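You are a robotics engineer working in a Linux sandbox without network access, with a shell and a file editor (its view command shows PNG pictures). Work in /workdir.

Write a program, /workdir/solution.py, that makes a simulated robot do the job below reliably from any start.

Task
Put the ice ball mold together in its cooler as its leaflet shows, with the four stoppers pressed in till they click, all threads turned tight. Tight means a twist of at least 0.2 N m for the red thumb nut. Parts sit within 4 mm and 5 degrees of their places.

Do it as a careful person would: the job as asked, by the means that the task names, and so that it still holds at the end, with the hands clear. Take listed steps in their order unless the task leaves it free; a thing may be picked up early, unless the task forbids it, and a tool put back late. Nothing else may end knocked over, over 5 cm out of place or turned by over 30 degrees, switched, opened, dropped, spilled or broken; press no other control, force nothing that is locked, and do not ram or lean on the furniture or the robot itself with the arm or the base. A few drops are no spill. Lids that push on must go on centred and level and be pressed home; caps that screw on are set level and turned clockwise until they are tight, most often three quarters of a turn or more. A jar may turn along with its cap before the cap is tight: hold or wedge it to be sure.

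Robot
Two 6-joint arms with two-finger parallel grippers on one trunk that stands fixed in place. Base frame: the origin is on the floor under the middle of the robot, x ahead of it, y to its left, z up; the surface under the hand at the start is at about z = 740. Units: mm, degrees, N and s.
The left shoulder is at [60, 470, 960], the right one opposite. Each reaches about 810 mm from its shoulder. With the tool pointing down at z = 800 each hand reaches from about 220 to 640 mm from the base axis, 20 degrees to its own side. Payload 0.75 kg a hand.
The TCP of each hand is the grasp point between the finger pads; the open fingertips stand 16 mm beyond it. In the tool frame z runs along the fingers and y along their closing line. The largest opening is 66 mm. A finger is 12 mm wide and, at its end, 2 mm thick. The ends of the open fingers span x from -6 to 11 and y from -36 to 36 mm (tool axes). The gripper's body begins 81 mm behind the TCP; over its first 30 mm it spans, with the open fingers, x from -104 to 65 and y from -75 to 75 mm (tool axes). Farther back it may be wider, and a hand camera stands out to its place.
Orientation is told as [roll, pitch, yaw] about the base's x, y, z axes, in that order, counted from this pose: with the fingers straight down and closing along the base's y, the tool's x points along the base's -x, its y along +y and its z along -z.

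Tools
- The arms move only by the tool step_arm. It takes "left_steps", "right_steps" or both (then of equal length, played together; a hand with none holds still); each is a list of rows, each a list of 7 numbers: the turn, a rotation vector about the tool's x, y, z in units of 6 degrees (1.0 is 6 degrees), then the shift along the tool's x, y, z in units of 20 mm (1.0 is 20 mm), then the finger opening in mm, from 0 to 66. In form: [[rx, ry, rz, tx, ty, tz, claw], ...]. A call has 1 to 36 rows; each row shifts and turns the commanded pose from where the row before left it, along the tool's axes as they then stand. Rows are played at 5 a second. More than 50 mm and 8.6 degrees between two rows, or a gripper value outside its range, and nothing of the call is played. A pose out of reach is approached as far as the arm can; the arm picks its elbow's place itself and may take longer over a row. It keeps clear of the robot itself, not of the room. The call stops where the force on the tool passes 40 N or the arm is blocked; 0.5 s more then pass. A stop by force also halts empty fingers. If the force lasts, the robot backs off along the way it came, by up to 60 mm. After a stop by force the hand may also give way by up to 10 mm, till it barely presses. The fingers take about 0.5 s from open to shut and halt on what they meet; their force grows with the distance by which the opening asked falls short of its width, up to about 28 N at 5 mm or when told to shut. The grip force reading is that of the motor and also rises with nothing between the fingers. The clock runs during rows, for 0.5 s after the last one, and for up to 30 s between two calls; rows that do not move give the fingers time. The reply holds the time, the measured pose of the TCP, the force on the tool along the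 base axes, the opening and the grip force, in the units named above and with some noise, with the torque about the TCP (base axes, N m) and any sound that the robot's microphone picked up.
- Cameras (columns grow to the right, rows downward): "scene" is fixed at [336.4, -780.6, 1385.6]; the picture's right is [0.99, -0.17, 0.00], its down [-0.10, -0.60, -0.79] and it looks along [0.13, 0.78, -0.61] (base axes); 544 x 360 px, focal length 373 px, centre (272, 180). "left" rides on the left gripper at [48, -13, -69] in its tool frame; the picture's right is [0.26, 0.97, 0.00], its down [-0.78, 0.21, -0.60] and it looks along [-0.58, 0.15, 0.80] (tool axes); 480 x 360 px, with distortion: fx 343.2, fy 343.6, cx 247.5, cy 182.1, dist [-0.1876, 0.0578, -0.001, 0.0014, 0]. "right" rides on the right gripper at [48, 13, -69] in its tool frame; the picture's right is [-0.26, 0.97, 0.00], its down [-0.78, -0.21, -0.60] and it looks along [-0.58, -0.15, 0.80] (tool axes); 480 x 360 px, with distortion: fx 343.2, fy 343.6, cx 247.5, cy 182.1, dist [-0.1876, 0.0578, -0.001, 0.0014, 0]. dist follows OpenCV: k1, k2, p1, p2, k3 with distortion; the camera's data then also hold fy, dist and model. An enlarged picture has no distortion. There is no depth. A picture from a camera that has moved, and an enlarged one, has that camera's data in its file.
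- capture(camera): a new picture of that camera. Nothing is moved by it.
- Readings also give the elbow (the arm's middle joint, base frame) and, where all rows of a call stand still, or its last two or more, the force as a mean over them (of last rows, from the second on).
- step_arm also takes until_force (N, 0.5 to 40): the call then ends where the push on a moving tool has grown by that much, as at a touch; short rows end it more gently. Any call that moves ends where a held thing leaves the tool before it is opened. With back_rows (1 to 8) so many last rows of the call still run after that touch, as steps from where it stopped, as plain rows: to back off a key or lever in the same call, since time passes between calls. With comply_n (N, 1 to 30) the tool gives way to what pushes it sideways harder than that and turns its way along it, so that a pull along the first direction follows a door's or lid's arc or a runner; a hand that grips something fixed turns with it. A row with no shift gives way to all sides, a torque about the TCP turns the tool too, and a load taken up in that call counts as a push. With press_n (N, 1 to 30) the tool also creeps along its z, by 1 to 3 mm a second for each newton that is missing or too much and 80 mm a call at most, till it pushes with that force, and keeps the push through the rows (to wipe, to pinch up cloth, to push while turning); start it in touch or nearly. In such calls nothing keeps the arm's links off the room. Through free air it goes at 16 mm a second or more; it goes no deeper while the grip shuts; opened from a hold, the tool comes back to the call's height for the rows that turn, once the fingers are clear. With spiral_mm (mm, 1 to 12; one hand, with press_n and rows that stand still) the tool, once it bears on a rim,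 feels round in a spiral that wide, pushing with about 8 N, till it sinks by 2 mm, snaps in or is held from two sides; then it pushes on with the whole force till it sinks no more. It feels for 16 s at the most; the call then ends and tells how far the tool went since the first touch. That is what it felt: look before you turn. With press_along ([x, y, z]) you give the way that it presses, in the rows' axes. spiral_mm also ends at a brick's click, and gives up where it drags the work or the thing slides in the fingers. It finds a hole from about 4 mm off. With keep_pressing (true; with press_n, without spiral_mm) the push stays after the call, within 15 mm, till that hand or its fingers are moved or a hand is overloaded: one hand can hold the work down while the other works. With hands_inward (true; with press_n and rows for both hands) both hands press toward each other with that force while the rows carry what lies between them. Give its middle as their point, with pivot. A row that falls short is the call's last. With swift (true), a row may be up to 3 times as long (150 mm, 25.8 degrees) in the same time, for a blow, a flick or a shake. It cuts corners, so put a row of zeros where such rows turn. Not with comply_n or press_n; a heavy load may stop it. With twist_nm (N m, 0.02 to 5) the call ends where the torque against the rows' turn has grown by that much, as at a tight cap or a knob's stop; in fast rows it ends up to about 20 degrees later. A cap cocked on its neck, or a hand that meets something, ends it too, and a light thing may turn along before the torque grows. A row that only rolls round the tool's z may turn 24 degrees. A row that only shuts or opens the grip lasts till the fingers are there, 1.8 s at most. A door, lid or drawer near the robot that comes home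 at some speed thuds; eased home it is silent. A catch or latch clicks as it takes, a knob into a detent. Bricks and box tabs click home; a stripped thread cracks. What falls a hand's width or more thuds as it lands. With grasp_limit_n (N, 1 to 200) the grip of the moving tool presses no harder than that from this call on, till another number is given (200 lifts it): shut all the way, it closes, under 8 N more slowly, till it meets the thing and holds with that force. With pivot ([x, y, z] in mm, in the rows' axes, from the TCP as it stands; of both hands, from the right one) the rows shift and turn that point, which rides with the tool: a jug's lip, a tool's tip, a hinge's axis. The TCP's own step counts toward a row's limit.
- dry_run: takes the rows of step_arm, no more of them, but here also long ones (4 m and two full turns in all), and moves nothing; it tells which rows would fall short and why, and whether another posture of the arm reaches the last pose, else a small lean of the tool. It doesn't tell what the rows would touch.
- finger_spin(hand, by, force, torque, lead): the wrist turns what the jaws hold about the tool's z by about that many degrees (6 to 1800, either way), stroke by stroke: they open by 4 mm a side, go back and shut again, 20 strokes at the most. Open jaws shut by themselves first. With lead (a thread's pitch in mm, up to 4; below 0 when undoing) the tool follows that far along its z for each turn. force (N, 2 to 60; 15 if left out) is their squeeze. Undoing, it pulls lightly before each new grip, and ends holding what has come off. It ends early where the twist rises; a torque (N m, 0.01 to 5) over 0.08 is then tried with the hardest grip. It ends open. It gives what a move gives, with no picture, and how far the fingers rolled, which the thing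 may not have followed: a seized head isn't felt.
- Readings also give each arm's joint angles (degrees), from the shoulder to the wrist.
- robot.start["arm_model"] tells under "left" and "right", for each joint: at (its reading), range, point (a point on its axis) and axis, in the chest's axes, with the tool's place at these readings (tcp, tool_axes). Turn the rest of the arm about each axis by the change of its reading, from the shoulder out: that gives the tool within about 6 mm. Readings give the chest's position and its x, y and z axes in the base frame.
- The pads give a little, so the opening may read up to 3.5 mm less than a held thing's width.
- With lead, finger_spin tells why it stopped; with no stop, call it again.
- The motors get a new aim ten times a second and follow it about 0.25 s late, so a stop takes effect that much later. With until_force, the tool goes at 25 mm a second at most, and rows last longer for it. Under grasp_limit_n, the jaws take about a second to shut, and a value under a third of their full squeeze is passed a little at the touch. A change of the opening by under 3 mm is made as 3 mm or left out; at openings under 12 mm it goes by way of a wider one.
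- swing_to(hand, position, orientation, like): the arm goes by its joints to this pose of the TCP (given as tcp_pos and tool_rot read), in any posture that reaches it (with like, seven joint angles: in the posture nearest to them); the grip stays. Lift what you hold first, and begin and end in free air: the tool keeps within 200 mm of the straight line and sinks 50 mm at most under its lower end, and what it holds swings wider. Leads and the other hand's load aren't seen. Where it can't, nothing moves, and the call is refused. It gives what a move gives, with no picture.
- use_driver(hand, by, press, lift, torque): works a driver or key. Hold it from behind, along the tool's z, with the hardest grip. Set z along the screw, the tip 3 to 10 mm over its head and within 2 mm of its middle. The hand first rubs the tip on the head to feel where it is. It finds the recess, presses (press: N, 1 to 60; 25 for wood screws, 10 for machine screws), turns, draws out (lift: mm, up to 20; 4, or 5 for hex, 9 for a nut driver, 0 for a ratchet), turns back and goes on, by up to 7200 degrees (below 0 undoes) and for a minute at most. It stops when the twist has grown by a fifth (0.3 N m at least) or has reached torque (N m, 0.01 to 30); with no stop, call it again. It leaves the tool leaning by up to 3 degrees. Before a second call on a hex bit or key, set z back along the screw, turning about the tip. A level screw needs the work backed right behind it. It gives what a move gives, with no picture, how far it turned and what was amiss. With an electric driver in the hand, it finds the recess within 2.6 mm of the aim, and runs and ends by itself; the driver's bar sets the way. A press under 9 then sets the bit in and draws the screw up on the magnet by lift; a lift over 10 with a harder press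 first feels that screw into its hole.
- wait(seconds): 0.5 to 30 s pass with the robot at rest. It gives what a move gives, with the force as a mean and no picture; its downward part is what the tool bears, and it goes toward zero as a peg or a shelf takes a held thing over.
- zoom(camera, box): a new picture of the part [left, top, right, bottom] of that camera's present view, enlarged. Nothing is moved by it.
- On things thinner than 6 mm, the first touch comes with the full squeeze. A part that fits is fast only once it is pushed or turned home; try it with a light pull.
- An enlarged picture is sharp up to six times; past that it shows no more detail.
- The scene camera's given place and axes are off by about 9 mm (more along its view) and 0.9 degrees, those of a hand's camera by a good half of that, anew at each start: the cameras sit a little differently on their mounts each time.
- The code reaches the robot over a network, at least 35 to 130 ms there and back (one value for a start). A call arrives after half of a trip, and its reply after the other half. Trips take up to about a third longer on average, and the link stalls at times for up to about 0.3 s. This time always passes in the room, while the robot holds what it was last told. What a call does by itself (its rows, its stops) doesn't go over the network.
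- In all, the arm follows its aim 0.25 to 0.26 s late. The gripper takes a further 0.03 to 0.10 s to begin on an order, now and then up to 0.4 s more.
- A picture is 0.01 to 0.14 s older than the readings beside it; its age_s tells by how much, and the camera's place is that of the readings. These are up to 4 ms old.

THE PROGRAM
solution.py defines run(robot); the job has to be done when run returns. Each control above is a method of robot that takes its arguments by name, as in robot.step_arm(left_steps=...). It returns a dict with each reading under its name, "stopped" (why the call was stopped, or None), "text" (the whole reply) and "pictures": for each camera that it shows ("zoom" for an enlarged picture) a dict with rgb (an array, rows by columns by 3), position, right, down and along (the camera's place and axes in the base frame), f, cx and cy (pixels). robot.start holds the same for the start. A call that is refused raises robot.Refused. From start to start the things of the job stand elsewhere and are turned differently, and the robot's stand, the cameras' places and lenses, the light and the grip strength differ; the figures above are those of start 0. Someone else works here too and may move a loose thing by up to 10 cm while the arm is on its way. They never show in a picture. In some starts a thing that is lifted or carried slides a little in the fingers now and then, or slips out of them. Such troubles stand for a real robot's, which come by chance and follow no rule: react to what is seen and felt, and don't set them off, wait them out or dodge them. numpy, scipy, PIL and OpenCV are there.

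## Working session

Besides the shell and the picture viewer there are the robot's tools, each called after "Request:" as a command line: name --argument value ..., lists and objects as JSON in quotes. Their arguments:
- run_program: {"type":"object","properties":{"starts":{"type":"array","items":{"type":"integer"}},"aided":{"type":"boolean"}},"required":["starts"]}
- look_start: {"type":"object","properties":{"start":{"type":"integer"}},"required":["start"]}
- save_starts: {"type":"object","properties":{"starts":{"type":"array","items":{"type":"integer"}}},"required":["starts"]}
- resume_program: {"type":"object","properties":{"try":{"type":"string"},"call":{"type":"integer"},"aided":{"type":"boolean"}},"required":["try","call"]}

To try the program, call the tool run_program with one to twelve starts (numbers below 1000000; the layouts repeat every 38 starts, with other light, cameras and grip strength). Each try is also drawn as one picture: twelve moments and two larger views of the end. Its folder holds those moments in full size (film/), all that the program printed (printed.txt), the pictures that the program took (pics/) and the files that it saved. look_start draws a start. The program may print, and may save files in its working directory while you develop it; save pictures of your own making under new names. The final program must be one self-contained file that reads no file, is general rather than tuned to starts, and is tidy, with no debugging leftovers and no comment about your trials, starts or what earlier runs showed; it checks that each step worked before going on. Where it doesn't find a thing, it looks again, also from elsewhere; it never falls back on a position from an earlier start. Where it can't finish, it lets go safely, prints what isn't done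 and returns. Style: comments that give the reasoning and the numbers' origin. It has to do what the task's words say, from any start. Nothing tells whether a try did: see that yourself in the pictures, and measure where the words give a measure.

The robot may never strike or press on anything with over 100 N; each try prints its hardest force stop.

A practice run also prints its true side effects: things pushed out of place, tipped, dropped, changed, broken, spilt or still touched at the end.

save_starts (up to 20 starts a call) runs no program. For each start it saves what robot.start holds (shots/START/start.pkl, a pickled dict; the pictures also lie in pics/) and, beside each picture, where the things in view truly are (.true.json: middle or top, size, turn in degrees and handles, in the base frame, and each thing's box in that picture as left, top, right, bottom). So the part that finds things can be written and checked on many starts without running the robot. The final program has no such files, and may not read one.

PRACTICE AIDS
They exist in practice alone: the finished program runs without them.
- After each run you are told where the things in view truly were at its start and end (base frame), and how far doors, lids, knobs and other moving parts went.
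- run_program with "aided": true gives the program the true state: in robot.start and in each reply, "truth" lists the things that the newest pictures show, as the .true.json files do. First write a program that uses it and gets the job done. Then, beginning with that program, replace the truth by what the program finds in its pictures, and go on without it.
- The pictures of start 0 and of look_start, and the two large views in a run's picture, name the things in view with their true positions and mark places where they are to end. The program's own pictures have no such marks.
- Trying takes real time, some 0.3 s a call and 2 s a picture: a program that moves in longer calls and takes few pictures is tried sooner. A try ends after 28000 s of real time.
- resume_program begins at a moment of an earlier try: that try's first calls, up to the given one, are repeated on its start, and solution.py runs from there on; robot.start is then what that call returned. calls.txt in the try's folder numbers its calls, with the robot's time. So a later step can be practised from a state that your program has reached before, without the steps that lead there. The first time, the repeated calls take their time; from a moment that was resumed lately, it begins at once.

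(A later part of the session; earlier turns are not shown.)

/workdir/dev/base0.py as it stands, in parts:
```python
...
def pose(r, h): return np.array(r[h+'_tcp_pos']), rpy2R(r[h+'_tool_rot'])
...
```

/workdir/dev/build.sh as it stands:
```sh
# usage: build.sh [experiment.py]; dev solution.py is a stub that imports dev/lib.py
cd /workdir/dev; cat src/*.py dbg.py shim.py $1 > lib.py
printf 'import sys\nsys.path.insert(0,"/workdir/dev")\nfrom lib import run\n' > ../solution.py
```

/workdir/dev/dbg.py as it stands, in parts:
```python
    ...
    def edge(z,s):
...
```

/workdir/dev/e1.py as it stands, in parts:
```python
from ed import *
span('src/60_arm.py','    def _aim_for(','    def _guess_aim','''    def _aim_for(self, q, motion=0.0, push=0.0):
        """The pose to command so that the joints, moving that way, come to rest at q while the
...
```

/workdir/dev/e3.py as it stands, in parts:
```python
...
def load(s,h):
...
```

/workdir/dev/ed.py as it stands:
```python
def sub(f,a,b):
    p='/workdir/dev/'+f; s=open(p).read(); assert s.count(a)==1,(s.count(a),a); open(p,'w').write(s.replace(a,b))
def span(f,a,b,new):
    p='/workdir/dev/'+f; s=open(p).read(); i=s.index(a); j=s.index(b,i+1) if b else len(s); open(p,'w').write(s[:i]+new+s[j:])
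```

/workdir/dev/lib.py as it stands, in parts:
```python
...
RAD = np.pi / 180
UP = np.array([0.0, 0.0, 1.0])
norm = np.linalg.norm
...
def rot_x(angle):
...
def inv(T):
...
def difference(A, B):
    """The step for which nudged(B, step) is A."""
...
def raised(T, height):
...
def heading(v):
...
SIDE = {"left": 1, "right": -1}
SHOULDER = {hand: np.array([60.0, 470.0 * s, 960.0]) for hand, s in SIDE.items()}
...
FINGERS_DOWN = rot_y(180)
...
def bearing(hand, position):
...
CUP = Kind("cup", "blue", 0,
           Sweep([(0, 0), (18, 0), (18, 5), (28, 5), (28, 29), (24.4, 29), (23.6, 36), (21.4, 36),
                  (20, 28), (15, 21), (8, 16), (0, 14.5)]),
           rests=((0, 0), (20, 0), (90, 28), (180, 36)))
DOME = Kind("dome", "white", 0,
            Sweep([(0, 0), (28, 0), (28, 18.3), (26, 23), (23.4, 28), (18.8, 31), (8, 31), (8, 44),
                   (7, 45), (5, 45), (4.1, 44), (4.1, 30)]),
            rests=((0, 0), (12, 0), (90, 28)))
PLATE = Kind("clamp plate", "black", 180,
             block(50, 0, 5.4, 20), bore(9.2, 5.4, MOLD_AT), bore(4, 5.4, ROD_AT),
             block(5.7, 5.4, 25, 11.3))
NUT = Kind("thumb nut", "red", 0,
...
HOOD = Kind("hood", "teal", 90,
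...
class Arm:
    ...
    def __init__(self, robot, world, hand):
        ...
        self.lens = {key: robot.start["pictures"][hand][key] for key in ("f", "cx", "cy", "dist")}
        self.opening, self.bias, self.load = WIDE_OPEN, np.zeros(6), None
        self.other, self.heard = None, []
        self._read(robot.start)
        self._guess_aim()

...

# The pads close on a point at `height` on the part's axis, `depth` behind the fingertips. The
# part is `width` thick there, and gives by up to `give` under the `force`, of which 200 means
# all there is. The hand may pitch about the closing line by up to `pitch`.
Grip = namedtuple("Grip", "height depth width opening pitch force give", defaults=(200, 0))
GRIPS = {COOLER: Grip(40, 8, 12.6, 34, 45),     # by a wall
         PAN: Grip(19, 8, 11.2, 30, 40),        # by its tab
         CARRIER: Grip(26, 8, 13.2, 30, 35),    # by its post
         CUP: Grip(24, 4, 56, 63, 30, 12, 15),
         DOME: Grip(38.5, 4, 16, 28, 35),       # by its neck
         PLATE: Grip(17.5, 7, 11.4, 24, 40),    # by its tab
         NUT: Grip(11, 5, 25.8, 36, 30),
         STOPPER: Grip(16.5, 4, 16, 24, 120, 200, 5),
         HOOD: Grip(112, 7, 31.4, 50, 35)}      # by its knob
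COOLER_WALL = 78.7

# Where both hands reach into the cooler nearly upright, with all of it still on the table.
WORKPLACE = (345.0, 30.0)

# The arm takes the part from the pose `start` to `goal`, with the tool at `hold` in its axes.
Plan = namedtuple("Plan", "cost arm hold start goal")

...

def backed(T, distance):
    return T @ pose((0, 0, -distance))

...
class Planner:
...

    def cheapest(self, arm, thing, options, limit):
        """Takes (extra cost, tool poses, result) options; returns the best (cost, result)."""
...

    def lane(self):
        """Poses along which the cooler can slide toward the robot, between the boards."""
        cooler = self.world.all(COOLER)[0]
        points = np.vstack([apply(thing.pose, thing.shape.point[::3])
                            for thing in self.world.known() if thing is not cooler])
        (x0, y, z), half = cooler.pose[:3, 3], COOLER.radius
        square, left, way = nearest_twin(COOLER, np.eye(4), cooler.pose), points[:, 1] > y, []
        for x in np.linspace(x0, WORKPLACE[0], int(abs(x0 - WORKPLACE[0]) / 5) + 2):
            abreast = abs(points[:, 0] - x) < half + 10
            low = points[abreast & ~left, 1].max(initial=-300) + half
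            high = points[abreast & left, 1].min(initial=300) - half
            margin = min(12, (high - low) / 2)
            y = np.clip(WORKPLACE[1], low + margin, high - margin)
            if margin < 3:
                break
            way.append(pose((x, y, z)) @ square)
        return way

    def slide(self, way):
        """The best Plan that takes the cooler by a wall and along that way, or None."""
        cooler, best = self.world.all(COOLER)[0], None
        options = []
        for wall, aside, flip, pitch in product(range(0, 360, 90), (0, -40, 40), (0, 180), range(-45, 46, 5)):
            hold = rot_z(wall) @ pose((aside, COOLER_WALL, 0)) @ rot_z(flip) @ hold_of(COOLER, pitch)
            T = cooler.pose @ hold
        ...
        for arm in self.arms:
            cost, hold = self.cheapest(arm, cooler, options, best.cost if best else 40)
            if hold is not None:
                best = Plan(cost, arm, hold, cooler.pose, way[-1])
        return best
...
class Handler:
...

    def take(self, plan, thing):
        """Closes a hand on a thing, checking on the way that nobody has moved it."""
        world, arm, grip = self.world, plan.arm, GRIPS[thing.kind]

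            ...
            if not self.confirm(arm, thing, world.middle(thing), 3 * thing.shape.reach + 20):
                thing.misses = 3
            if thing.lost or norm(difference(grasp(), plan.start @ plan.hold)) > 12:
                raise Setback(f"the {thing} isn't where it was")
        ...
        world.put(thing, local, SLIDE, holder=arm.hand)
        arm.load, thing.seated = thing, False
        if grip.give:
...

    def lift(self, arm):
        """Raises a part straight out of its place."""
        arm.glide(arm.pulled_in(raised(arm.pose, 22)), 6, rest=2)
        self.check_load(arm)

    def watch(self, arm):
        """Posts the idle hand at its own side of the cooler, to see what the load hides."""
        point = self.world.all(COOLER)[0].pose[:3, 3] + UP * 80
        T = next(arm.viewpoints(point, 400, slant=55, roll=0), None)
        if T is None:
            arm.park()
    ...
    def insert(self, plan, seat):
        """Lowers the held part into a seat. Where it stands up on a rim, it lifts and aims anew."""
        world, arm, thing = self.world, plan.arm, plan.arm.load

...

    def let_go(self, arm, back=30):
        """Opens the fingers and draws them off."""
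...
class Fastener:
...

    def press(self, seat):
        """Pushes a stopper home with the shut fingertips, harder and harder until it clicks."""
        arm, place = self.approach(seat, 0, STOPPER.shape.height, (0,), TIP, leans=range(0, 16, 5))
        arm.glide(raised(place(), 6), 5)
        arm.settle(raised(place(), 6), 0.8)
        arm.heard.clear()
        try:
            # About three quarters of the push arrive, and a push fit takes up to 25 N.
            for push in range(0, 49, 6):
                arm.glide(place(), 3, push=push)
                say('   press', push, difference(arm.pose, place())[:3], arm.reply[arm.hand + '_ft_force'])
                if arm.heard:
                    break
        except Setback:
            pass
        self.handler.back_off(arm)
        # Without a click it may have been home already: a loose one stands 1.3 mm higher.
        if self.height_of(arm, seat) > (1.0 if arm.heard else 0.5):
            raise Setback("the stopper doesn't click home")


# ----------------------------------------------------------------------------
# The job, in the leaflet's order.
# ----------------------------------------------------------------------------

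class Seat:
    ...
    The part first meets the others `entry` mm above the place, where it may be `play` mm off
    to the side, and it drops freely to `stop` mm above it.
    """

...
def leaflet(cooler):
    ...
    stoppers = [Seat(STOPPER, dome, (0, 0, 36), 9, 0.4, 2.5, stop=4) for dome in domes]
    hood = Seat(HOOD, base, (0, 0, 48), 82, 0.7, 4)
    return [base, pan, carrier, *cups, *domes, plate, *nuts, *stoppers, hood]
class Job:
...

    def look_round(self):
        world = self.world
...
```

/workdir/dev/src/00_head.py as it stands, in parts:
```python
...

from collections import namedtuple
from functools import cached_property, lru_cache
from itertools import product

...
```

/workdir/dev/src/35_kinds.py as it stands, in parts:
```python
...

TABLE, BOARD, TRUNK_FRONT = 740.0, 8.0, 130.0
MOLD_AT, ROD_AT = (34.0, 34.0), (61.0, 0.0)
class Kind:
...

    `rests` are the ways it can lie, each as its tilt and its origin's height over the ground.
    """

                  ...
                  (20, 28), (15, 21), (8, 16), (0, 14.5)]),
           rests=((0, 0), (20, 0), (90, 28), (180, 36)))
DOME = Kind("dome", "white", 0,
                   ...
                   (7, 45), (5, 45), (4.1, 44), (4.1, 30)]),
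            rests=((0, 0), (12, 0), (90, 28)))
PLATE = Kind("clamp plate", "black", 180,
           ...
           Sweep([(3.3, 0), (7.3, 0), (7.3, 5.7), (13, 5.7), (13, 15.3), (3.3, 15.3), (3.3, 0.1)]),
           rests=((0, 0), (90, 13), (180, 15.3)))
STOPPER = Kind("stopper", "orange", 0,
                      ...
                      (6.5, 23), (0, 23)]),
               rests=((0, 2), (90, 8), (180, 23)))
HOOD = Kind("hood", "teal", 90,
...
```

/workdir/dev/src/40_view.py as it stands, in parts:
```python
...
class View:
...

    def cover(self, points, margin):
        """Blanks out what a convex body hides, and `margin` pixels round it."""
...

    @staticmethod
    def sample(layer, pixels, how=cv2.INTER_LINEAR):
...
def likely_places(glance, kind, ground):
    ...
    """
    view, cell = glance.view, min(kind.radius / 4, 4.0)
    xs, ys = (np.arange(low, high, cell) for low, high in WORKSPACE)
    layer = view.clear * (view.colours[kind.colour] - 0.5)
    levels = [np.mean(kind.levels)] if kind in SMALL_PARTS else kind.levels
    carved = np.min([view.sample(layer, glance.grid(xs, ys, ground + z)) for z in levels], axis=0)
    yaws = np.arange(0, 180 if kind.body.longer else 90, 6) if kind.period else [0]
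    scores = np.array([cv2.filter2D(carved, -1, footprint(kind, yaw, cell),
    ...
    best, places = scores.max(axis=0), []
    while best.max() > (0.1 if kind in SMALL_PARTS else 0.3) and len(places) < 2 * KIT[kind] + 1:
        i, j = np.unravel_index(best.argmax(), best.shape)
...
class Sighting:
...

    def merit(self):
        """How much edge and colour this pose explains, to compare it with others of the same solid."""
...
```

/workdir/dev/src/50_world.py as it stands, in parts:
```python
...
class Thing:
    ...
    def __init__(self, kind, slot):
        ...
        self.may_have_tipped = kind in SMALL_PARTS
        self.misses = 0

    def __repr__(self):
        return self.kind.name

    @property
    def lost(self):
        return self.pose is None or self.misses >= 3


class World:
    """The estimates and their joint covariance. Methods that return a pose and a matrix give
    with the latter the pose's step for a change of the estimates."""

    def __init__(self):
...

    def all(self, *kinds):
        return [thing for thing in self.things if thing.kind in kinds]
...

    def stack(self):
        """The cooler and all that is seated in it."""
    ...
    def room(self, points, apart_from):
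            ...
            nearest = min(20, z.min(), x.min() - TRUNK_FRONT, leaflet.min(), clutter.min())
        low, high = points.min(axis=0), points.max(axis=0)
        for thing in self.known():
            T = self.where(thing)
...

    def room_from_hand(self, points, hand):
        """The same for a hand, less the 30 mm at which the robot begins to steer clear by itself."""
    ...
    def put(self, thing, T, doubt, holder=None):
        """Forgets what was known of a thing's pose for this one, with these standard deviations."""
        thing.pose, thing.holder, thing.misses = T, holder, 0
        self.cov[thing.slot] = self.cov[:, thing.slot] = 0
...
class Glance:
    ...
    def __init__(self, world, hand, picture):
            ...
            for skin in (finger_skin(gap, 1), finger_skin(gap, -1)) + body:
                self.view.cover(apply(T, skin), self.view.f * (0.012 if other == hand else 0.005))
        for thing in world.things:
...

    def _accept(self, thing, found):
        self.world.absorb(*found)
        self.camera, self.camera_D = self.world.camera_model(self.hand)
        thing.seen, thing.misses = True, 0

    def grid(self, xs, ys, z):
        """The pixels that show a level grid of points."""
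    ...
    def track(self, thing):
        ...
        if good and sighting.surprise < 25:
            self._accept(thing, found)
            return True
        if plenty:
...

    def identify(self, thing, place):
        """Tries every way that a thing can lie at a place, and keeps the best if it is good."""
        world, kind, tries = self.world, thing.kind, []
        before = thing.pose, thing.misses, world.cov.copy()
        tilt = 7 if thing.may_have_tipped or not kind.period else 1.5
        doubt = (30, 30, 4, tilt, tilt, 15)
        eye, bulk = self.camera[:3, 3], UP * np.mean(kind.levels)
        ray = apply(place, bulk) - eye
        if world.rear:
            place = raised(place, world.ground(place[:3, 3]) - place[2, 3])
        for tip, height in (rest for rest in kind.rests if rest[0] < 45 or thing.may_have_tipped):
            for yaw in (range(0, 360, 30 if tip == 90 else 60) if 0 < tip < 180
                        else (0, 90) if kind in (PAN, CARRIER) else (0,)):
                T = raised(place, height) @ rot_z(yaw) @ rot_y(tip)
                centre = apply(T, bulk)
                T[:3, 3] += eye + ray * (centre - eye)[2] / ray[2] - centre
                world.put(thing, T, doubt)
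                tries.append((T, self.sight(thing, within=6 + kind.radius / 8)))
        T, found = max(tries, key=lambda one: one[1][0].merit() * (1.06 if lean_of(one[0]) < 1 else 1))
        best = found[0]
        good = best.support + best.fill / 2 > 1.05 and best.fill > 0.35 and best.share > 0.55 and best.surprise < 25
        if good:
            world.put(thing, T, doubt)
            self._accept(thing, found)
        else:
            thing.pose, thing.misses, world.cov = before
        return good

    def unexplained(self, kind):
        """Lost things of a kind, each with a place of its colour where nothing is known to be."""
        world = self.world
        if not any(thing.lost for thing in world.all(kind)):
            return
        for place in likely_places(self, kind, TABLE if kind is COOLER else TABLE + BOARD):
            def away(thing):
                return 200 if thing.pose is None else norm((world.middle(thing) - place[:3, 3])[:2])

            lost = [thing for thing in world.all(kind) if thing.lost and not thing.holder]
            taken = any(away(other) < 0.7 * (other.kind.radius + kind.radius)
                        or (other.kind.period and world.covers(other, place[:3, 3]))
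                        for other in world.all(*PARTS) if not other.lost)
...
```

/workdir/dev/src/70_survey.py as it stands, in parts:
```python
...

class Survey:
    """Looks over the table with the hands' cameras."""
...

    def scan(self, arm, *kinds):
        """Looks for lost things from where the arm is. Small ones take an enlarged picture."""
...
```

View /workdir/runs/032_start1/film.png

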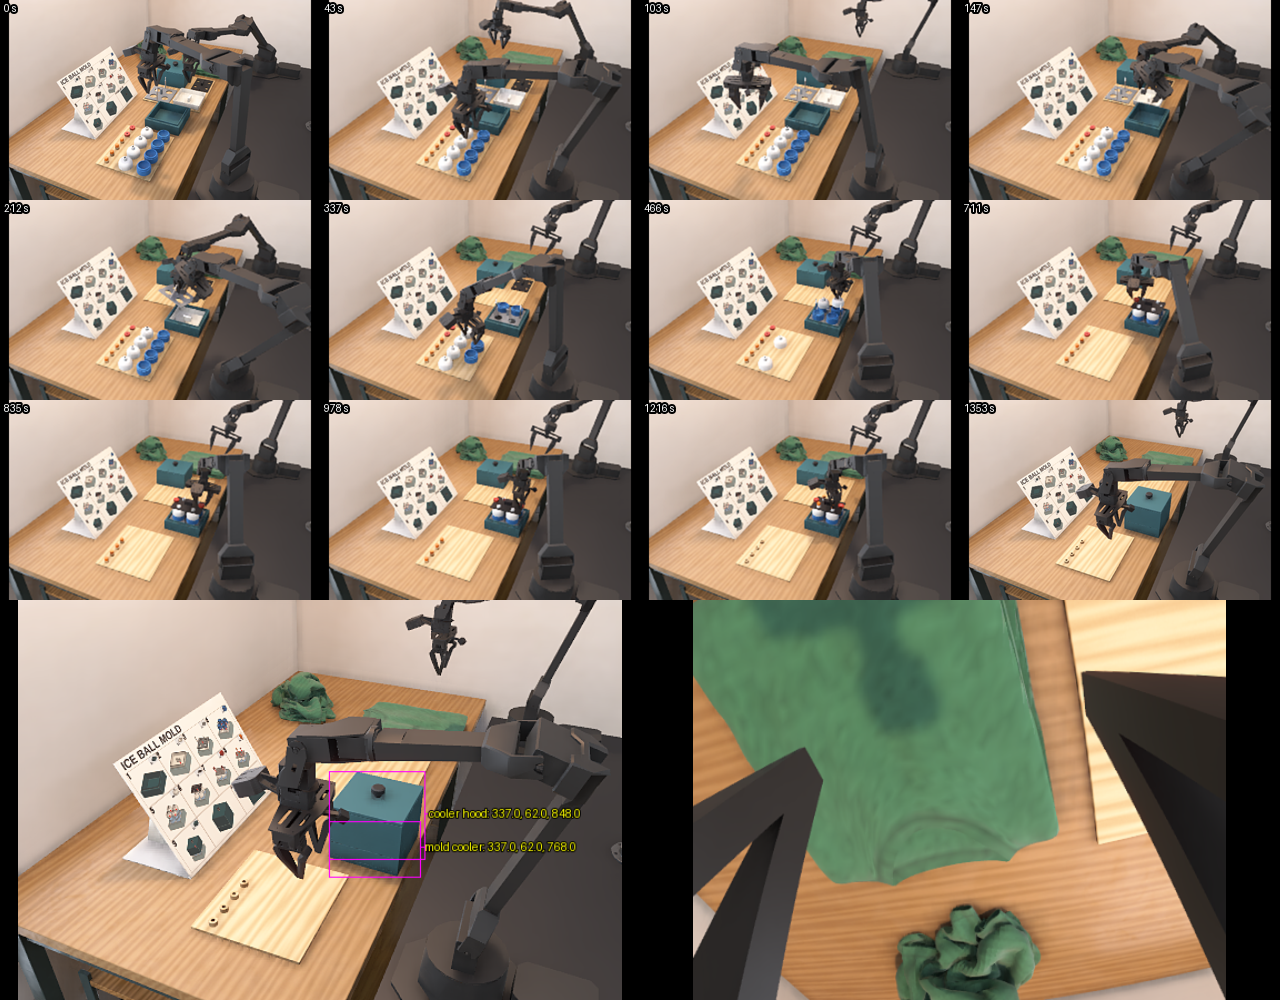

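```bash
cd /workdir/dev; cp -r src /tmp/src_032; python3 - <<'E'
from ed import *
# ---- kinds
sub('src/35_kinds.py','''    `rests` are the ways it can lie, each as its tilt and its origin's height over the ground.
''','''    `rests` are the ways to lay it down, best first: its tilt and its origin's height.
''')
sub('src/35_kinds.py','rests=((0, 0), (20, 0), (90, 28), (180, 36))','rests=((0, 0), (90, 28))')
sub('src/35_kinds.py','rests=((0, 0), (12, 0), (90, 28))','rests=((0, 0), (90, 28))')
sub('src/35_kinds.py','rests=((0, 0), (90, 13), (180, 15.3))','rests=((0, 0), (90, 13))')
sub('src/35_kinds.py','rests=((0, 2), (90, 8), (180, 23))','rests=((90, 8), (0, 0))')
sub('src/35_kinds.py','TABLE, BOARD, TRUNK_FRONT = 740.0, 8.0, 130.0','TABLE, BOARD, TRUNK_FRONT, TABLE_FRONT = 740.0, 8.0, 130.0, 245.0')
# ---- view
span('src/40_view.py','    def cover(','    @staticmethod','''    def blank(self, layer, points, margin):
        """Clears what a convex body hides in a layer, and `margin` pixels round it."""
        points = points[points[:, 2] > 5]
        if len(points) > 2:
            hull = cv2.convexHull(np.clip(self.project(points), -2e4, 2e4).astype(np.int32))
            cv2.fillConvexPoly(layer, hull, 0)
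            cv2.polylines(layer, [hull], True, 0, 2 * int(margin) + 1)

''')
sub('src/40_view.py','''    levels = [np.mean(kind.levels)] if kind in SMALL_PARTS else kind.levels
    carved = np.min([view.sample(layer, glance.grid(xs, ys, ground + z)) for z in levels], axis=0)
''','''    carved = np.min([view.sample(layer, glance.grid(xs, ys, ground + z)) for z in kind.levels], axis=0)
''')
sub('src/40_view.py','(0.1 if kind in SMALL_PARTS else 0.3)','0.3')
sub('src/40_view.py','min(kind.radius / 4, 4.0)','4.0')
# ---- world
sub('src/50_world.py','''        self.misses = 0

''','''        self.misses, self.seen_from = 0, []

''')
sub('src/50_world.py','''        return self.pose is None or self.misses >= 3
''','''        return self.pose is None or self.misses >= 3

    @property
    def sure(self):
        """Whether it has been seen from two sides, 25 degrees apart, since it last moved."""
        return any(a @ b < 0.9 for a, b in product(self.seen_from, repeat=2))
''')
sub('src/50_world.py','''    def all(self, *kinds):''','''    def save(self):
        return ({hand: errors.copy() for hand, errors in self.errors.items()}, self.cov.copy(),
                dict(self.joints), [dict(vars(thing)) for thing in self.things])

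    def restore(self, saved):
        errors, cov, joints, things = saved
        self.errors = {hand: errors[hand].copy() for hand in SIDE}
        self.cov, self.joints = cov.copy(), dict(joints)
        for thing, fields in zip(self.things, things):
            vars(thing).update(fields)

    def all(self, *kinds):''')
sub('src/50_world.py','thing.pose, thing.holder, thing.misses = T, holder, 0','thing.pose, thing.holder, thing.misses, thing.seen_from = T, holder, 0, []')
sub('src/50_world.py','''    def room_from_hand(''','''    def first_hit(self, start, direction):
        """Where a ray that leads downward first meets the table or a thing."""
        lost = [thing for thing in self.things if thing.lost or thing.holder]
        for z in np.arange(min(start[2], TABLE + 170), TABLE, -2.0):
            point = start + direction * (z - start[2]) / direction[2]
            if self.room(point[None], lost) < 1:
                return point
        return start + direction * (TABLE - start[2]) / direction[2]

    def room_from_hand(''')
sub('src/50_world.py','self.view.cover(apply(T, skin), self.view.f * (0.012 if other == hand else 0.005))','''self.view.blank(self.view.clear, apply(T, skin),
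                                self.view.f * (0.012 if other == hand else 0.005))''')
sub('src/50_world.py','''    def _accept(self, thing, found):''','''    def accept(self, thing, found):''')
sub('src/50_world.py','''        thing.seen, thing.misses = True, 0
''','''        thing.seen, thing.misses = True, 0
        thing.seen_from = thing.seen_from[-20:] + [unit(self.camera[:3, 3] - self.world.middle(thing))]
''')
sub('src/50_world.py','''            self._accept(thing, found)
            return True''','''            self.accept(thing, found)
            return True''')
span('src/50_world.py','    def identify(',None,'''    def identify(self, thing, place):
        """Tries the ways that a thing can stand at a place, and keeps the best if it is good."""
        world, kind, tries = self.world, thing.kind, []
        before = world.save()
        doubt = (30, 30, 4, 1.5, 1.5, 15) if kind.period else (30, 30, 4, 7, 7, 15)
        turns = [np.eye(4)] + [rot_z(90)] * (kind in (PAN, CARRIER))
        if not kind.period:
            # It may lean on a board's edge.
            turns += [rot_z(yaw) @ rot_y(17) for yaw in range(0, 360, 60)]
        bulk = pose(UP * np.mean(kind.levels))
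        for T in (place @ bulk @ turn @ inv(bulk) for turn in turns):
            world.put(thing, T, doubt)
            tries.append((T, self.sight(thing, within=6 + kind.radius / 8)))
        T, found = max(tries, key=lambda one: one[1][0].merit() * (1.06 if lean_of(one[0]) < 1 else 1))
        if found[0].convincing and found[0].share > 0.55:
            world.put(thing, T, doubt)
            self.accept(thing, found)
        else:
            world.restore(before)

    def search(self, *kinds):
        """Looks for lost things that stand on the table or a board, where nothing is known to be."""
        world = self.world
        for kind in (kind for kind in kinds if world.missing(kind, UP)):
            for place in likely_places(self, kind, TABLE if kind is COOLER else TABLE + BOARD):
                point = place[:3, 3]
                thing = world.missing(kind, point)
                taken = any(norm((world.middle(other) - point)[:2]) < 0.7 * (other.kind.radius + kind.radius)
                            or (other.kind.period and world.covers(other, point))
                            for other in world.all(*PARTS) if not other.lost)
                if thing and not (taken or thing.may_have_tipped) and world.within_reach(point):
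                    self.identify(thing, place)

    def strays(self, kind):
        """Points, likeliest first, where a kind's colour shows although no known thing has it."""
        world, view, back = self.world, self.view, inv(self.camera)
        layer = view.clear * view.colours[kind.colour]
        for thing in world.all(*PARTS):
            alike = len({thing.kind.colour, kind.colour} - {"white", "grey"}) == 0
            if (alike or thing.kind.colour == kind.colour) and not thing.lost:
                view.blank(layer, apply(back @ world.where(thing), thing.shape.point[::5]), 4)
        patches = cv2.morphologyEx(np.uint8(layer > 0.4), cv2.MORPH_OPEN, np.ones((3, 3)))
        count, labels, _, centres = cv2.connectedComponentsWithStats(
            cv2.morphologyEx(patches, cv2.MORPH_CLOSE, np.ones((5, 5))))
        found = []
        for amount, pixel in zip(np.bincount(labels.ravel(), layer.ravel())[1:], centres[1:]):
            ray = self.camera[:3, :3] @ unit(np.r_[(pixel - view.centre) / view.f, 1])
            if ray[2] < -0.4:
                far = self.camera[:3, 3] + ray * (TABLE - self.camera[2, 3]) / ray[2]
                share = amount / (np.pi * self.size_of(kind, far) ** 2)
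                if 0.12 < share < 5:
                    point = world.first_hit(self.camera[:3, 3], ray) + ray / ray[2] * np.ptp(kind.levels) / 2
                    if world.within_reach(point):
                        found.append((abs(np.log(share)), point))
        return [point for _, point in sorted(found, key=lambda one: one[0])]


''')
sub('src/50_world.py','''    def stack(self):''','''    def missing(self, kind, point):
        """The lost thing of a kind that is likeliest to turn up at a point, or None."""
        return min((thing for thing in self.all(kind) if thing.lost and not (thing.holder or thing.seated)),
                   key=lambda thing: 200 if thing.pose is None else norm(thing.pose[:3, 3] - point),
                   default=None)

    def within_reach(self, point):
        """Farther back there are only the leaflet's drawings of the parts."""
        return (all(low < value < high for value, (low, high) in zip(point, WORKSPACE))
                and (self.rear is None or point[0] < self.rear + 45 - (point[2] - TABLE) / 2))

    def stack(self):''')
sub('src/40_view.py','''    def merit(self):''','''    @property
    def convincing(self):
        return self.support + self.fill / 2 > 1.05 and self.fill > 0.35 and self.surprise < 25

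    def merit(self):''')
# ---- survey
span('src/70_survey.py','    def scan(',None,'''    def close_ups(self, kind, point):
        """Yields enlarged pictures of a point from two sides, by the nearer hand."""
        arm = min(self.arms, key=lambda one: norm(SHOULDER[one.hand] - point))
        arm.other.give_way(point)
        arm.opening, roll = WIDE_OPEN, np.clip(arm.joints[5], -70, 70)
        for roll in (roll, roll - np.copysign(110, roll)):
            if arm.view(point, 170 + 1.8 * kind.shape.reach, slant=25, roll=roll):
                yield arm.look(point, 40 + 3 * kind.shape.reach)

    def inspect(self, thing):
        """Makes sure of a thing that has been seen from one side only."""
        if not thing.sure:
            thing.misses = 0 if all([thing.seen for _ in self.close_ups(thing.kind, self.world.middle(thing))]) else 3

    def locate(self, thing, point):
        """Looks for a thing near a point, lying in any way; tells whether it is there."""
        world, kind = self.world, thing.kind
        glances = list(self.close_ups(kind, point))
        if len(glances) == 2 and thing.lost:
            self._locate(thing, point, glances)
        return not thing.lost

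    def _locate(self, thing, point, glances):
        world, kind, before = self.world, thing.kind, self.world.save()
        doubt, best = (15, 15, 12, 12, 12, 12), (0, before)
        for first, second in (glances, glances[::-1]):
            world.restore(before)
            first.recall()
            seed = min(first.strays(kind), key=lambda one: norm(one - point), default=point)
            coloured = 0 < norm(seed - point) < 20 + kind.radius
            within = 5 + kind.radius / 3 + 15 * (not coloured)
            guesses = [pose(seed if coloured else point) @ turn @ pose(-UP * np.mean(kind.levels))
                       for turn in attitudes(kind)]

            def merit(T):
                world.put(thing, T, doubt)
                return first.sight(thing, within)[0].merit()

            # One picture leaves the distance open, and confuses a pose with its mirror image.
            for T in sorted(guesses, key=merit)[-6:]:
                world.restore(before)
                world.put(thing, T, doubt)
                for glance in (first, second):
                    glance.recall()
                    glance.accept(thing, glance.sight(thing, within if glance is first else np.inf))
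                fits = []
                for glance in glances:
                    glance.recall()
                    fits.append(glance.sight(thing)[0])
                total = sum(max(fit.merit(), 0) for fit in fits)
                say('      try', world.where(thing)[:3, 3], round(lean_of(thing.pose)), round(total), [(round(f.share, 2), round(f.support, 2), round(f.fill, 2), round(f.surprise)) for f in fits]) if total > best[0] else None
                if (total > best[0] and sum(fit.share for fit in fits) > 0.7
                        and all(fit.convincing or fit.share < 0.2 for fit in fits)):
                    best = (total, world.save())
        world.restore(best[1])
        say('   locate', thing, point, 'not there' if thing.lost else (world.middle(thing), round(lean_of(thing.pose))))

    def scan(self, arm, kinds, tried):
        """Looks for lost things from where the arm is, then closely at each patch of their colour."""
        world, glance = self.world, arm.look()
        glance.search(*(kind for kind in kinds if kind not in SMALL_PARTS))
        for kind, point in [(kind, point) for kind in kinds if world.missing(kind, UP)
                            for point in glance.strays(kind)[:KIT[kind] + 1]]:
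            known = [world.middle(thing) for thing in world.all(kind) if not thing.lost]
            again = sum(other is kind and norm(place - point) < 15 for other, place in tried)
            if world.missing(kind, point) and again < 2 and all(norm(place - point) > 10 for place in known):
                tried.append((kind, point))
                self.locate(world.missing(kind, point), point)

    def find(self, kinds, near):
        """Looks from one place after another, beginning near a point, until none of these is lost."""
        views = [(arm, np.array([x, SIDE[arm.hand] * y, TABLE]), roll)
                 for roll in (0, 90) for arm in self.arms for x, y in SEARCH_VIEWS]
        arm, tried = min(self.arms, key=lambda one: norm(SHOULDER[one.hand] - near)), []
        for arm, point, roll in ([(arm, near, roll) for roll in (None, 70, -70)]
                                 + sorted(views, key=lambda view: norm(view[1] - near) + 2 * view[2])):
            if not any(self.world.missing(kind, near) for kind in kinds):
                return
            arm.other.give_way(point)
            arm.opening = WIDE_OPEN
            if arm.view(point, 300 + max(kind.radius for kind in kinds if self.world.missing(kind, near)), roll=roll):
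                self.scan(arm, kinds, tried)


''')
sub('src/70_survey.py','''class Survey:''','''def attitudes(kind):
    """Turns, about 30 degrees apart, for the ways in which a thing may come to lie."""
    if kind.period:
        leans = [np.eye(4)] + [rot_z(way) @ rot_y(22) @ rot_z(-way) for way in range(0, 360, 60)]
        return [lean @ rot_z(yaw) for lean in leans for yaw in range(0, kind.period, 15)]
    return [rot_z(way) @ rot_y(tilt) for tilt in range(0, 181, 30)
            for way in np.linspace(0, 360, int(11.5 * np.sin(tilt * RAD)) + 1, endpoint=False)]


class Survey:''')
E
grep -n "rear" src/*.py
```

```text
src/50_world.py:67:        self.rear = self.right_end = None
src/50_world.py:95:                and (self.rear is None or point[0] < self.rear + 45 - (point[2] - TABLE) / 2))
src/50_world.py:111:        if self.rear is None:
src/50_world.py:116:            leaflet = np.maximum(self.rear + 0.4 * z - x, z - 250)
src/70_survey.py:109:        world.rear, world.right_end = outlines[:, 0].max() + 15, outlines[:, 1].min() - 15
```

```bash
cd /workdir/dev; python3 - <<'E'
from ed import *
sub('src/50_world.py',' + 45 - (point[2] - TABLE) / 2))',' + 45))')
sub('src/50_world.py','''        low, high = points.min(axis=0), points.max(axis=0)
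        for thing in self.known():''','''        return self.room_from_things(points, apart_from, nearest)

    def room_from_things(self, points, apart_from, nearest):
        low, high = points.min(axis=0), points.max(axis=0)
        for thing in self.known():''')
sub('src/50_world.py','if self.room(point[None], lost) < 1:','if self.room_from_things(point[None], lost, 2) < 1:')
span('src/80_plan.py','# The pads close on','COOLER_WALL =','''# The pads close on a point at `height` on the part's axis, `depth` behind the fingertips. The
# part is `width` thick there, and gives by up to `give` under the `force`, of which 200 means
# all there is. The hand may pitch about the closing line by up to `pitch`, and that line lies
# across the part's axis unless the grip is `endwise`.
Grip = namedtuple("Grip", "height depth width opening pitch force give endwise", defaults=(200, 0, False))
GRIPS = {COOLER: Grip(40, 8, 12.6, 34, 45),     # by a wall
         PAN: Grip(19, 8, 11.2, 30, 40),        # by its tab
         CARRIER: Grip(26, 8, 13.2, 30, 35),    # by its post
         CUP: Grip(24, 4, 56, 63, 30, 12, 15),
         DOME: Grip(38.5, 4, 16, 28, 35),       # by its neck
         PLATE: Grip(17.5, 7, 11.4, 24, 40),    # by its tab
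         NUT: Grip(11, 5, 25.8, 36, 30),
         STOPPER: Grip(16.5, 4, 16, 24, 180, 200, 5),
         HOOD: Grip(112, 7, 31.4, 50, 35)}      # by its knob
# These serve only to lay a part down in a handier way.
SPARE_GRIPS = {CUP: Grip(17, 4, 56, 65, 180, 12, 15),
               DOME: Grip(11, 4, 56, 65, 180, 12, 15),
               NUT: Grip(10.5, 4, 25.8, 36, 180),
               STOPPER: Grip(11.5, 3, 23, 32, 40, endwise=True)}
''')
span('src/80_plan.py','# The arm takes the part','def backed','''# The arm takes the thing from the pose `start` to `goal`, with the tool at `hold` in its axes.
Plan = namedtuple("Plan", "cost arm thing grip hold start goal")


def hold_of(kind, grip, pitch):
    """The tool's pose in a part's axes."""
    return (pose(UP * grip.height) @ rot_x(90 * grip.endwise) @ rot_y(-pitch) @ FINGERS_DOWN
            @ pose((-PADS[0], 0, grip.depth - FINGERTIP)))


''')
span('src/80_plan.py','    def cheapest','    def lane','''    def cheapest(self, arm, thing, grip, options, limit):
        """Takes (extra cost, tool poses, result) options; returns the best (cost, result).

        As a last resort a fingertip may wedge in where 2 mm are lacking.
        """
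        best = (limit, None)
        rated = [(extra + max(arm.strain(poses[0]), arm.strain(poses[-1])), poses, result)
                 for extra, poses, result in options if extra < limit]
        for cost, poses, result in sorted(rated, key=lambda one: one[0]):
            if cost >= best[0]:
                break
            for T in poses:
                room = self.world.room(arm.skin(T, grip.opening, False), (thing,))
                cost += 4 / room - 0.2 if room > 0.5 else 10 - 4 * room if room > -2 else np.inf
                if cost >= best[0]:
                    break
            else:
                best = (cost, result)
        return best

    @staticmethod
    def twins(kind, T, hold):
        """The poses that look like T and leave the hand above the part, each with a cost.

        Pads that don't close level would first push the part into the table.
        """
        for twin in (T @ rot_z(yaw) for yaw in range(0, 360, kind.period or 15)):
            tool = twin @ hold
            if tool[2, 2] < -0.4:
                yield 30 * tool[2, 1] ** 2, tool, twin

    def best_pick(self, arm, thing, grip, hold, limit):
        options = [(cost, [T, backed(T, 12), backed(T, 35), raised(T, 20)], twin)
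                   for cost, T, twin in self.twins(thing.kind, thing.pose, hold)]
        return self.cheapest(arm, thing, grip, options, limit)

    def best_put(self, arm, thing, grip, hold, goals, entry, limit):
        options = [(extra + cost, [T, raised(T, entry + 15)], twin) for extra, goal in goals
                   for cost, T, twin in self.twins(thing.kind, goal, hold)]
        return self.cheapest(arm, thing, grip, options, limit)

    def transfer(self, thing, grip, goals, entry, best=None):
        """A better Plan, if there is one, that takes a thing to a goal from `entry` mm above it.

        `goals` holds a list of (cost, pose) for each arm.
        """
        kind = thing.kind
        spins = range(0, kind.period, 15) if kind in (CARRIER, HOOD) else (0,)
        for arm in self.arms:
            def slant(pitch):
                leans = (0, 0) if grip.endwise else (lean_of(thing.pose), lean_of(goals[arm][0][1]))
                return sum((abs(pitch) - lean) ** 2 for lean in leans) / 40 ** 2

            pitches = sorted(range(-grip.pitch, grip.pitch + 1, 5), key=slant) if goals[arm] else ()
            for pitch, spin in product(pitches, spins):
                limit = (best.cost if best else 40) - slant(pitch)
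                if limit <= 0 or slant(pitch) > 6:
                    break
                hold = rot_z(spin) @ hold_of(kind, grip, pitch)
                pick_cost, start = self.best_pick(arm, thing, grip, hold, limit)
                put_cost, goal = self.best_put(arm, thing, grip, hold, goals[arm] * (start is not None),
                                               entry, limit - pick_cost)
                if goal is not None:
                    best = Plan(slant(pitch) + pick_cost + put_cost, arm, thing, grip, hold, start, goal)
        return best

    def to_seat(self, things, seat):
        """The best Plan that brings one of some things straight to a seat, or None."""
        best, goals = None, dict.fromkeys(self.arms, [(0, seat.pose())])
        for thing in things:
            best = self.transfer(thing, GRIPS[seat.kind], goals, seat.entry, best)
        return best

    def free_spots(self, arm, thing):
        """The two handiest places for laying a thing down, clear of the cooler's lane, with costs."""
        world, radius = self.world, norm(thing.shape.point[:, :2], axis=1).max() + 4
        cooler, angles = world.all(COOLER)[0].pose[:3, 3], np.arange(0, 360, 15) * RAD
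        disc = np.vstack([r * np.column_stack([np.cos(angles), np.sin(angles), 0 * angles])
                          for r in np.arange(radius, 0, -12)])
        spots = []
        for x, y in product(np.arange(TABLE_FRONT + radius + 30, 620, 12), range(-500, 501, 12)):
            point = np.array([x, y, TABLE])
            cost = ((norm((point - SHOULDER[arm.hand])[:2]) - 410) / 70) ** 2 + norm(point - cooler) / 300
            if cost < 5 and abs(y - cooler[1]) > COOLER.radius + radius + 25:
                point[2] = world.ground(point)
                if all(world.ground(rim) == point[2] for rim in point + disc[:24:3]):
                    room = world.room(point + disc + UP * 20, [thing] + world.all(*BOARDS))
                    room = min(room, world.room_from_things(point + disc + UP * 6, [thing] + world.all(*BOARDS), 20))
                    spots += [(cost + 30 / room, point)] if room > 3 else []
        return sorted(spots, key=lambda one: one[0])[:2]

    def resting_poses(self, arm, spots, rest):
        """A part that lies on its side is best taken up again with its top toward the shoulder."""
        return [(cost, pose(point + UP * rest[1]) @ rot_z(bearing(arm.hand, point)) @ rot_y(-rest[0]))
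                for cost, point in spots]

    def to_free_spot(self, things):
        """The best Plan that lays one of some things down where it is easy to take, or None."""
        kind, best = things[0].kind, None
        for rest in kind.rests:
            for thing in things:
                goals = {arm: self.resting_poses(arm, self.free_spots(arm, thing), rest) for arm in self.arms}
                for grip in {GRIPS[kind], SPARE_GRIPS.get(kind, GRIPS[kind])}:
                    best = self.transfer(thing, grip, goals, 10, best)
            if best or kind is STOPPER:
                return best
        return None

    def put_aside(self, arm):
        """The best pose in which to lay down what a hand holds, or None."""
        thing = arm.load
        spots = self.free_spots(arm, thing)
        goals = [goal for rest in thing.kind.rests for goal in self.resting_poses(arm, spots, rest)]
        return self.best_put(arm, thing, arm.load_grip, inv(thing.pose), goals, 10, 60)[1]

''')
span('src/80_plan.py','    def lane','    def slide','''    def lane(self):
        """Poses along which the cooler can slide toward the robot, and what ends them early."""
        cooler = self.world.all(COOLER)[0]
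        others = [thing for thing in self.world.known() if thing is not cooler]
        outlines = [apply(thing.pose, thing.shape.point[::3]) for thing in others]
        points, owners = np.vstack(outlines), np.repeat(others, [len(outline) for outline in outlines])
        (x0, y, z), half = cooler.pose[:3, 3], COOLER.radius
        square, left, way = nearest_twin(COOLER, np.eye(4), cooler.pose), points[:, 1] > y, []
        for x in np.linspace(x0, WORKPLACE[0], int(abs(x0 - WORKPLACE[0]) / 5) + 2):
            abreast = abs(points[:, 0] - x) < half + 10
            low = points[abreast & ~left, 1].max(initial=-300) + half
            high = points[abreast & left, 1].min(initial=300) - half
            margin = min(12, (high - low) / 2)
            if margin < 3:
                jamb = abreast & (abs(points[:, 1] - (low + high) / 2) < half + margin + 1)
                return way, [thing for thing in set(owners[jamb]) if thing.kind in PARTS]
            y = np.clip(WORKPLACE[1], low + margin, high - margin)
            way.append(pose((x, y, z)) @ square)
        return way, []

''')
sub('src/80_plan.py','hold_of(COOLER, pitch)','hold_of(COOLER, GRIPS[COOLER], pitch)')
sub('src/80_plan.py','self.cheapest(arm, cooler, options,','self.cheapest(arm, cooler, GRIPS[COOLER], options,')
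sub('src/80_plan.py','Plan(cost, arm, hold, cooler.pose, way[-1])','Plan(cost, arm, cooler, GRIPS[COOLER], hold, cooler.pose, way[-1])')
import re
s=open('src/80_plan.py').read().replace('hold_of(kind, grip, pitch)','hold_of(grip, pitch)').replace('hold_of(COOLER, GRIPS[COOLER], pitch)','hold_of(GRIPS[COOLER], pitch)'); open('src/80_plan.py','w').write(s)
# ---- arm
sub('src/60_arm.py','''        self.opening, self.bias, self.load = WIDE_OPEN, np.zeros(6), None
        self.other, self.heard = None, []
''','''        self.opening, self.bias, self.heard = WIDE_OPEN, np.zeros(6), []
        self.other = self.load = self.load_grip = None
''')
# ---- handler
sub('src/85_handle.py','''    def take(self, plan, thing):''','''    def take(self, plan):''')
sub('src/85_handle.py','world, arm, grip = self.world, plan.arm, GRIPS[thing.kind]','world, arm, thing, grip = self.world, plan.arm, plan.thing, plan.grip')
sub('src/85_handle.py','''            thing.misses = 3
            raise Setback(f"the fingers didn't''','''            thing.misses, thing.may_have_tipped = 3, thing.kind is not COOLER
            raise Setback(f"the fingers didn't''')
sub('src/85_handle.py','arm.load, thing.seated = thing, False','arm.load, arm.load_grip = thing, grip')
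span('src/85_handle.py','    def lift(','    def watch(','''    def lift(self, arm):
        """Raises a part straight out of its place, and above all that is round it in the cooler."""
        world, height = self.world, 22
        if world.covers(world.stack()[0], world.middle(arm.load)):
            top = max(thing.pose[2, 3] + thing.shape.height for thing in world.stack())
            height = max(height, top + 6 - apply(world.where(arm.load), arm.load.shape.point)[:, 2].min())
        arm.glide(arm.pulled_in(raised(arm.pose, height)), 6, rest=2)
        self.check_load(arm)

''')
span('src/85_handle.py','    def let_go(','    @staticmethod','''    def set_down(self, arm, goal):
        """Lays the held part on a free spot."""
        thing = arm.load
        arm.travel(arm.pulled_in(raised(goal @ inv(thing.pose), 25)))
        self.check_load(arm)
        T = goal @ inv(thing.pose)
        arm.glide(raised(T, 6), 6)
        arm.settle(raised(T, 6), 1.2)
        arm.glide(T, 3, push=2)
        self.let_go(arm)
        arm.grip(WIDE_OPEN)
        if not self.confirm(arm, thing, self.world.middle(thing), 3 * thing.shape.reach + 20):
            thing.misses, thing.may_have_tipped = 3, True

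    def give_up_for_lost(self, arm):
        """Notes that a part has left the fingers; it will lie about straight below them."""
        world, thing = self.world, arm.load
        T = world.where(thing)
        T = raised(T, world.first_hit(T[:3, 3] + UP * 10, -UP)[2] - T[2, 3])
        world.put(thing, T, (15, 15, 10, 15, 15, 15))
        thing.shape, thing.misses, thing.may_have_tipped = thing.kind.shape, 3, True
        arm.load = None

    def let_go(self, arm, back=30):
        """Opens the fingers and draws them off."""
        thing, arm.load = arm.load, None
        if thing:
            self.world.put(thing, self.world.where(thing), (2, 2, 2, 3, 3, 2))
            thing.shape = thing.kind.shape
        arm.grip(arm.load_grip.opening if thing else max(arm.opening, min(arm.gap + 10, WIDE_OPEN)))
        arm.glide(arm.pulled_in(raised(backed(arm.pose, back / 2), back / 2)))

''')
sub('src/85_handle.py','world, arm, thing = self.world, plan.arm, plan.arm.load','world, arm, thing = self.world, plan.arm, plan.thing')
# ---- fastener
span('src/87_fasten.py','    def press(',None,'''    def press(self, seat):
        """Pushes a part home with the shut fingertips, harder and harder until it clicks.

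        The hood goes home without a click, so it gets the whole push.
        """
        arm, place = self.approach(seat, 0, seat.kind.shape.height, (0,), TIP, leans=range(0, 21, 5))
        arm.glide(raised(place(), 6), 5)
        arm.settle(raised(place(), 6), 0.8)
        arm.heard.clear()
        # A push fit takes up to 25 N, and about three quarters of the push arrive.
        with suppress(Setback):
            for push in range(6, 55, 6):
                arm.glide(place(), 3, push=push)
                say('   press', push, difference(arm.pose, place())[:3], arm.reply[arm.hand + '_ft_force'])
                if arm.heard or arm.reply[arm.hand + "_ft_force"][2] > 31:
                    break
        self.handler.back_off(arm)
        arm.grip(WIDE_OPEN)
        # A loose stopper stands 1.3 mm higher than one that is home, and a loose hood 3 mm.
        if self.height_of(arm, seat) > (1.0 if arm.heard or seat.kind is HOOD else 0.55):
            raise Setback(f"the {seat.kind} doesn't go home")


''')
sub('src/00_head.py','from functools','from contextlib import suppress\nfrom functools')
# ---- job
sub('src/90_job.py','hood = Seat(HOOD, base, (0, 0, 48), 82, 0.7, 4)','hood = Seat(HOOD, base, (0, 0, 48), 82, 0.7, 3, stop=3)')
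sub('src/90_job.py','''    to the side, and it drops freely to `stop` mm above it.
''','''    to the side. The hand lowers it to `stop` mm above the place, but may let go of it `drop` mm
    before that, since it is past the rim by then.
''')
span('src/90_job.py','    def look_round',None,'''    def look_round(self, _):
        world = self.world
        if not self.seats:
            self.survey.first_look()
            self.seats = leaflet(world.all(COOLER)[0])
        self.survey.find(PARTS, world.all(SOCKET)[2].pose[:3, 3])

    def loose(self, kind):
        """The parts of a kind that are still to be seated, after a search for those that are lost."""
        world = self.world
        lost = world.missing(kind, UP)
        if lost:
            self.survey.find((kind,), (world.all(SOCKET)[2] if lost.pose is None else lost).pose[:3, 3])
        things = [thing for thing in world.all(kind) if not (thing.lost or thing.seated)]
        if not things:
            raise Setback(f"no {kind} is to be found")
        return things

    def pick_up(self, plan):
        arm, cooler = plan.arm, self.seats[0].thing
        say('plan', plan.thing, arm.hand, round(plan.cost, 1), plan.thing.pose[:3, 3], round(lean_of(plan.thing.pose)), 'lean', round(180 - lean_of(plan.start @ plan.hold)), round(180 - lean_of(plan.goal @ plan.hold)), 'to', plan.goal[:3, 3], plan.grip.endwise)
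        if min(SIDE[arm.hand] * (T[1, 3] - cooler.pose[1, 3]) for T in (plan.start, plan.goal)) < -70:
            arm.other.park()
        else:
            self.handler.watch(arm.other)
        self.handler.take(plan)
        self.handler.lift(arm)

    def move_aside(self, things):
        """Lays one of these down where it is out of the way and easy to take."""
        plan = self.planner.to_free_spot(things)
        if not plan:
            for thing in things:
                thing.misses, thing.may_have_tipped = 3, True
            raise Setback(f"no hand gets at the {things[0]}")
        self.pick_up(plan)
        self.handler.set_down(plan.arm, plan.goal)

    def fetch_cooler(self, _):
        """Slides the cooler to where both hands reach into it."""
        world, (cooler,) = self.world, self.loose(COOLER)
        for _ in range(4):
            way, obstacles = self.planner.lane()
            if not obstacles:
                break
            self.move_aside([min(obstacles, key=lambda thing: thing.kind.radius)])
        plan = way and self.planner.slide(way)
        if not plan:
            raise Setback("the cooler can't be brought nearer")
        arm = plan.arm
        arm.other.park()
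        self.handler.take(plan)
        stations = [arm.pose] + [raised(T @ inv(cooler.pose), 0.5) for T in way]
        arm.play([world.joints_for(arm.hand, T) for A, B in zip(stations, stations[1:])
                  for T in between(A, B, 7)], rest=1)
        arm.settle(stations[-1], 2.0)
        self.handler.let_go(arm, 50)
        arm.bias[:], arm.opening = 0, WIDE_OPEN
        T = nearest_twin(COOLER, cooler.pose, np.eye(4))
        world.put(cooler, pose((*T[:2, 3], TABLE), UP * heading(T[:, 0])), (3, 3, 0.3, 0.1, 0.1, 2))
        arm.view(world.middle(cooler), 350)
        if not self.handler.confirm(arm, cooler, None, None):
            cooler.misses = 3
            raise Setback("the cooler hasn't come along")

    def fill(self, seat):
        """Brings a part into a seat. One that lies awkwardly is first laid down in a better way."""
        world, handler = self.world, self.handler
        for stage in range(4):
            things = self.loose(seat.kind)
            # What has fallen into the cooler would be in the way of the others.
            things = [thing for thing in things if world.covers(self.seats[0].thing, world.middle(thing))] or things
            if seat.holds(things[0]):
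                return self.book(seat, things[0])
            plan = self.planner.to_seat(things, seat)
            if plan and plan.cost < 12 + 15 * stage:
                break
            self.move_aside(things)
        else:
            raise Setback(f"no hand can bring a {seat.kind} to its place")
        arm, thing = plan.arm, plan.thing
        self.pick_up(plan)
        handler.insert(plan, seat)
        handler.let_go(arm)
        arm.grip(WIDE_OPEN)
        world.jostle()
        world.shake([thing], (0, 0, seat.stop / 3, 0, 0, 0))
        if not handler.compare(arm, thing, seat.pose()[:3, 3]):
            thing.misses, thing.may_have_tipped = 3, True
        say('   rests', thing.lost, seat.miss(thing))
        if thing.lost or not seat.holds(thing):
            raise Setback(f"the {thing} doesn't sit in its place")
        return self.book(seat, thing)

    def book(self, seat, thing):
        seat.thing, thing.seated, thing.covered = thing, True, seat.kind is PAN
        self.world.assume(thing, nearest_twin(thing.kind, seat.pose(), thing.pose),
                          (0.8, 0.8, 99 if seat.stop else 0.3, 0.3, 0.3, 1), seat.under.thing)

    def free_hands(self):
        """After a setback: lays down what is still held, and opens the fingers clear of all things."""
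        for arm in sorted(self.arms, key=lambda one: not one.load):
            if arm.load and arm.load.kind is not COOLER:
                arm.play([], rest=5)
                goal = self.planner.put_aside(arm) if arm.gap > 5 else None
                if goal is None:
                    self.handler.give_up_for_lost(arm)
                else:
                    self.handler.lift(arm)
                    self.handler.set_down(arm, goal)
            if arm.opening < WIDE_OPEN:
                self.handler.let_go(arm)
                arm.grip(WIDE_OPEN)

    def steps(self):
        """What there is to do: for each step its name, its method and what that takes."""
        yield "finding the parts", self.look_round, None
        yield "fetching the cooler", self.fetch_cooler, None
        nuts, stoppers = ([seat for seat in self.seats if seat.kind is kind] for kind in SMALL_PARTS)
        for seat in self.seats[1:]:
            yield f"setting a {seat.kind} in its place", self.fill, seat
            if seat in nuts:
                yield "running a thumb nut down", self.fastener.run_down, seat
            if seat is nuts[-1]:
                yield "tightening the thumb nuts", self.fastener.tighten, nuts
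            for one in stoppers if seat is stoppers[-1] else [seat] * (seat.kind is HOOD):
                yield f"pressing a {seat.kind} home", self.fastener.press, one

    def attempt(self, action, subject, tries=7):
        """Does a step, and after a setback frees the hands and begins it anew."""
        for count in range(tries):
            try:
                if count:
                    self.free_hands()
                return action(subject)
            except Setback as trouble:
                say("SETBACK", trouble)
                if count == tries - 1:
                    raise


def run(robot):
    job = Job(robot)
    for name, action, subject in job.steps():
        try:
            job.attempt(action, subject)
        except Setback as trouble:
            print(f"Not done: {name}, and the steps after it: {trouble}.")
            break
    else:
        print("The mold is together and the hood is on the cooler.")
    for arm in job.arms:
        with suppress(Setback):
            job.attempt(lambda one: job.free_hands() or one.park(), arm, tries=3)
''')
span('src/70_survey.py','    def inspect(','    def locate(','')
span('src/50_world.py','''
    @property
    def sure(''','''

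class World''','')
sub('src/50_world.py','self.misses, self.seen_from = 0, []','self.misses = 0')
sub('src/50_world.py','thing.pose, thing.holder, thing.misses, thing.seen_from = T, holder, 0, []','thing.pose, thing.holder, thing.misses = T, holder, 0')
sub('src/50_world.py','''        thing.seen_from = thing.seen_from[-20:] + [unit(self.camera[:3, 3] - self.world.middle(thing))]
''','')
E
cat > xc.py <<'E'
class Stop(Exception): pass
def checkpoint(job,k,name=''):
    os.makedirs('ck',exist_ok=True); pickle.dump((job,k),open('ck/%04d.pkl'%REC.n,'wb')); say('== checkpoint',REC.n,k,name)
def revive(f):
    job,k=pickle.load(open(f,'rb'))
    for a in job.arms: a.robot=REC
    if job.seats:
        new=leaflet(job.seats[0].thing)
        for a,b in zip(new,job.seats): a.thing=b.thing
        job.seats=new
    job.team()
    return job,k
def run(robot):
    global REC
    REC=Rec(robot); k=0; t0=time.time()
    if robot.start['t']>1:
        f=open('/workdir/dev/resume.txt').read().strip(); job,k=revive(f); REC.n=int(f[-8:-4])
    else: job=Job(REC)
    try:
        for i,(name,action,subject) in enumerate(job.steps()):
            if i>=k:
                checkpoint(job,i,name)
                if i>=LAST: raise Stop()
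                job.attempt(action,subject); after(job,i)
        print('DONE')
        for a in job.arms: a.park()
    except (Stop,Setback) as e: print(repr(e),name)
    except Exception: say(traceback.format_exc()); print('CRASH',name)
    say('cpu',time.process_time(),'real',time.time()-t0); dump(job.world)
def after(job,i): pass
LAST=99
E
(cat xc.py; echo LAST=1) > x8.py; sh build.sh x8.py; python3 -c "import lib"; python3 -m pyflakes lib.py 2>/dev/null | head
```

```text
(no output)
```

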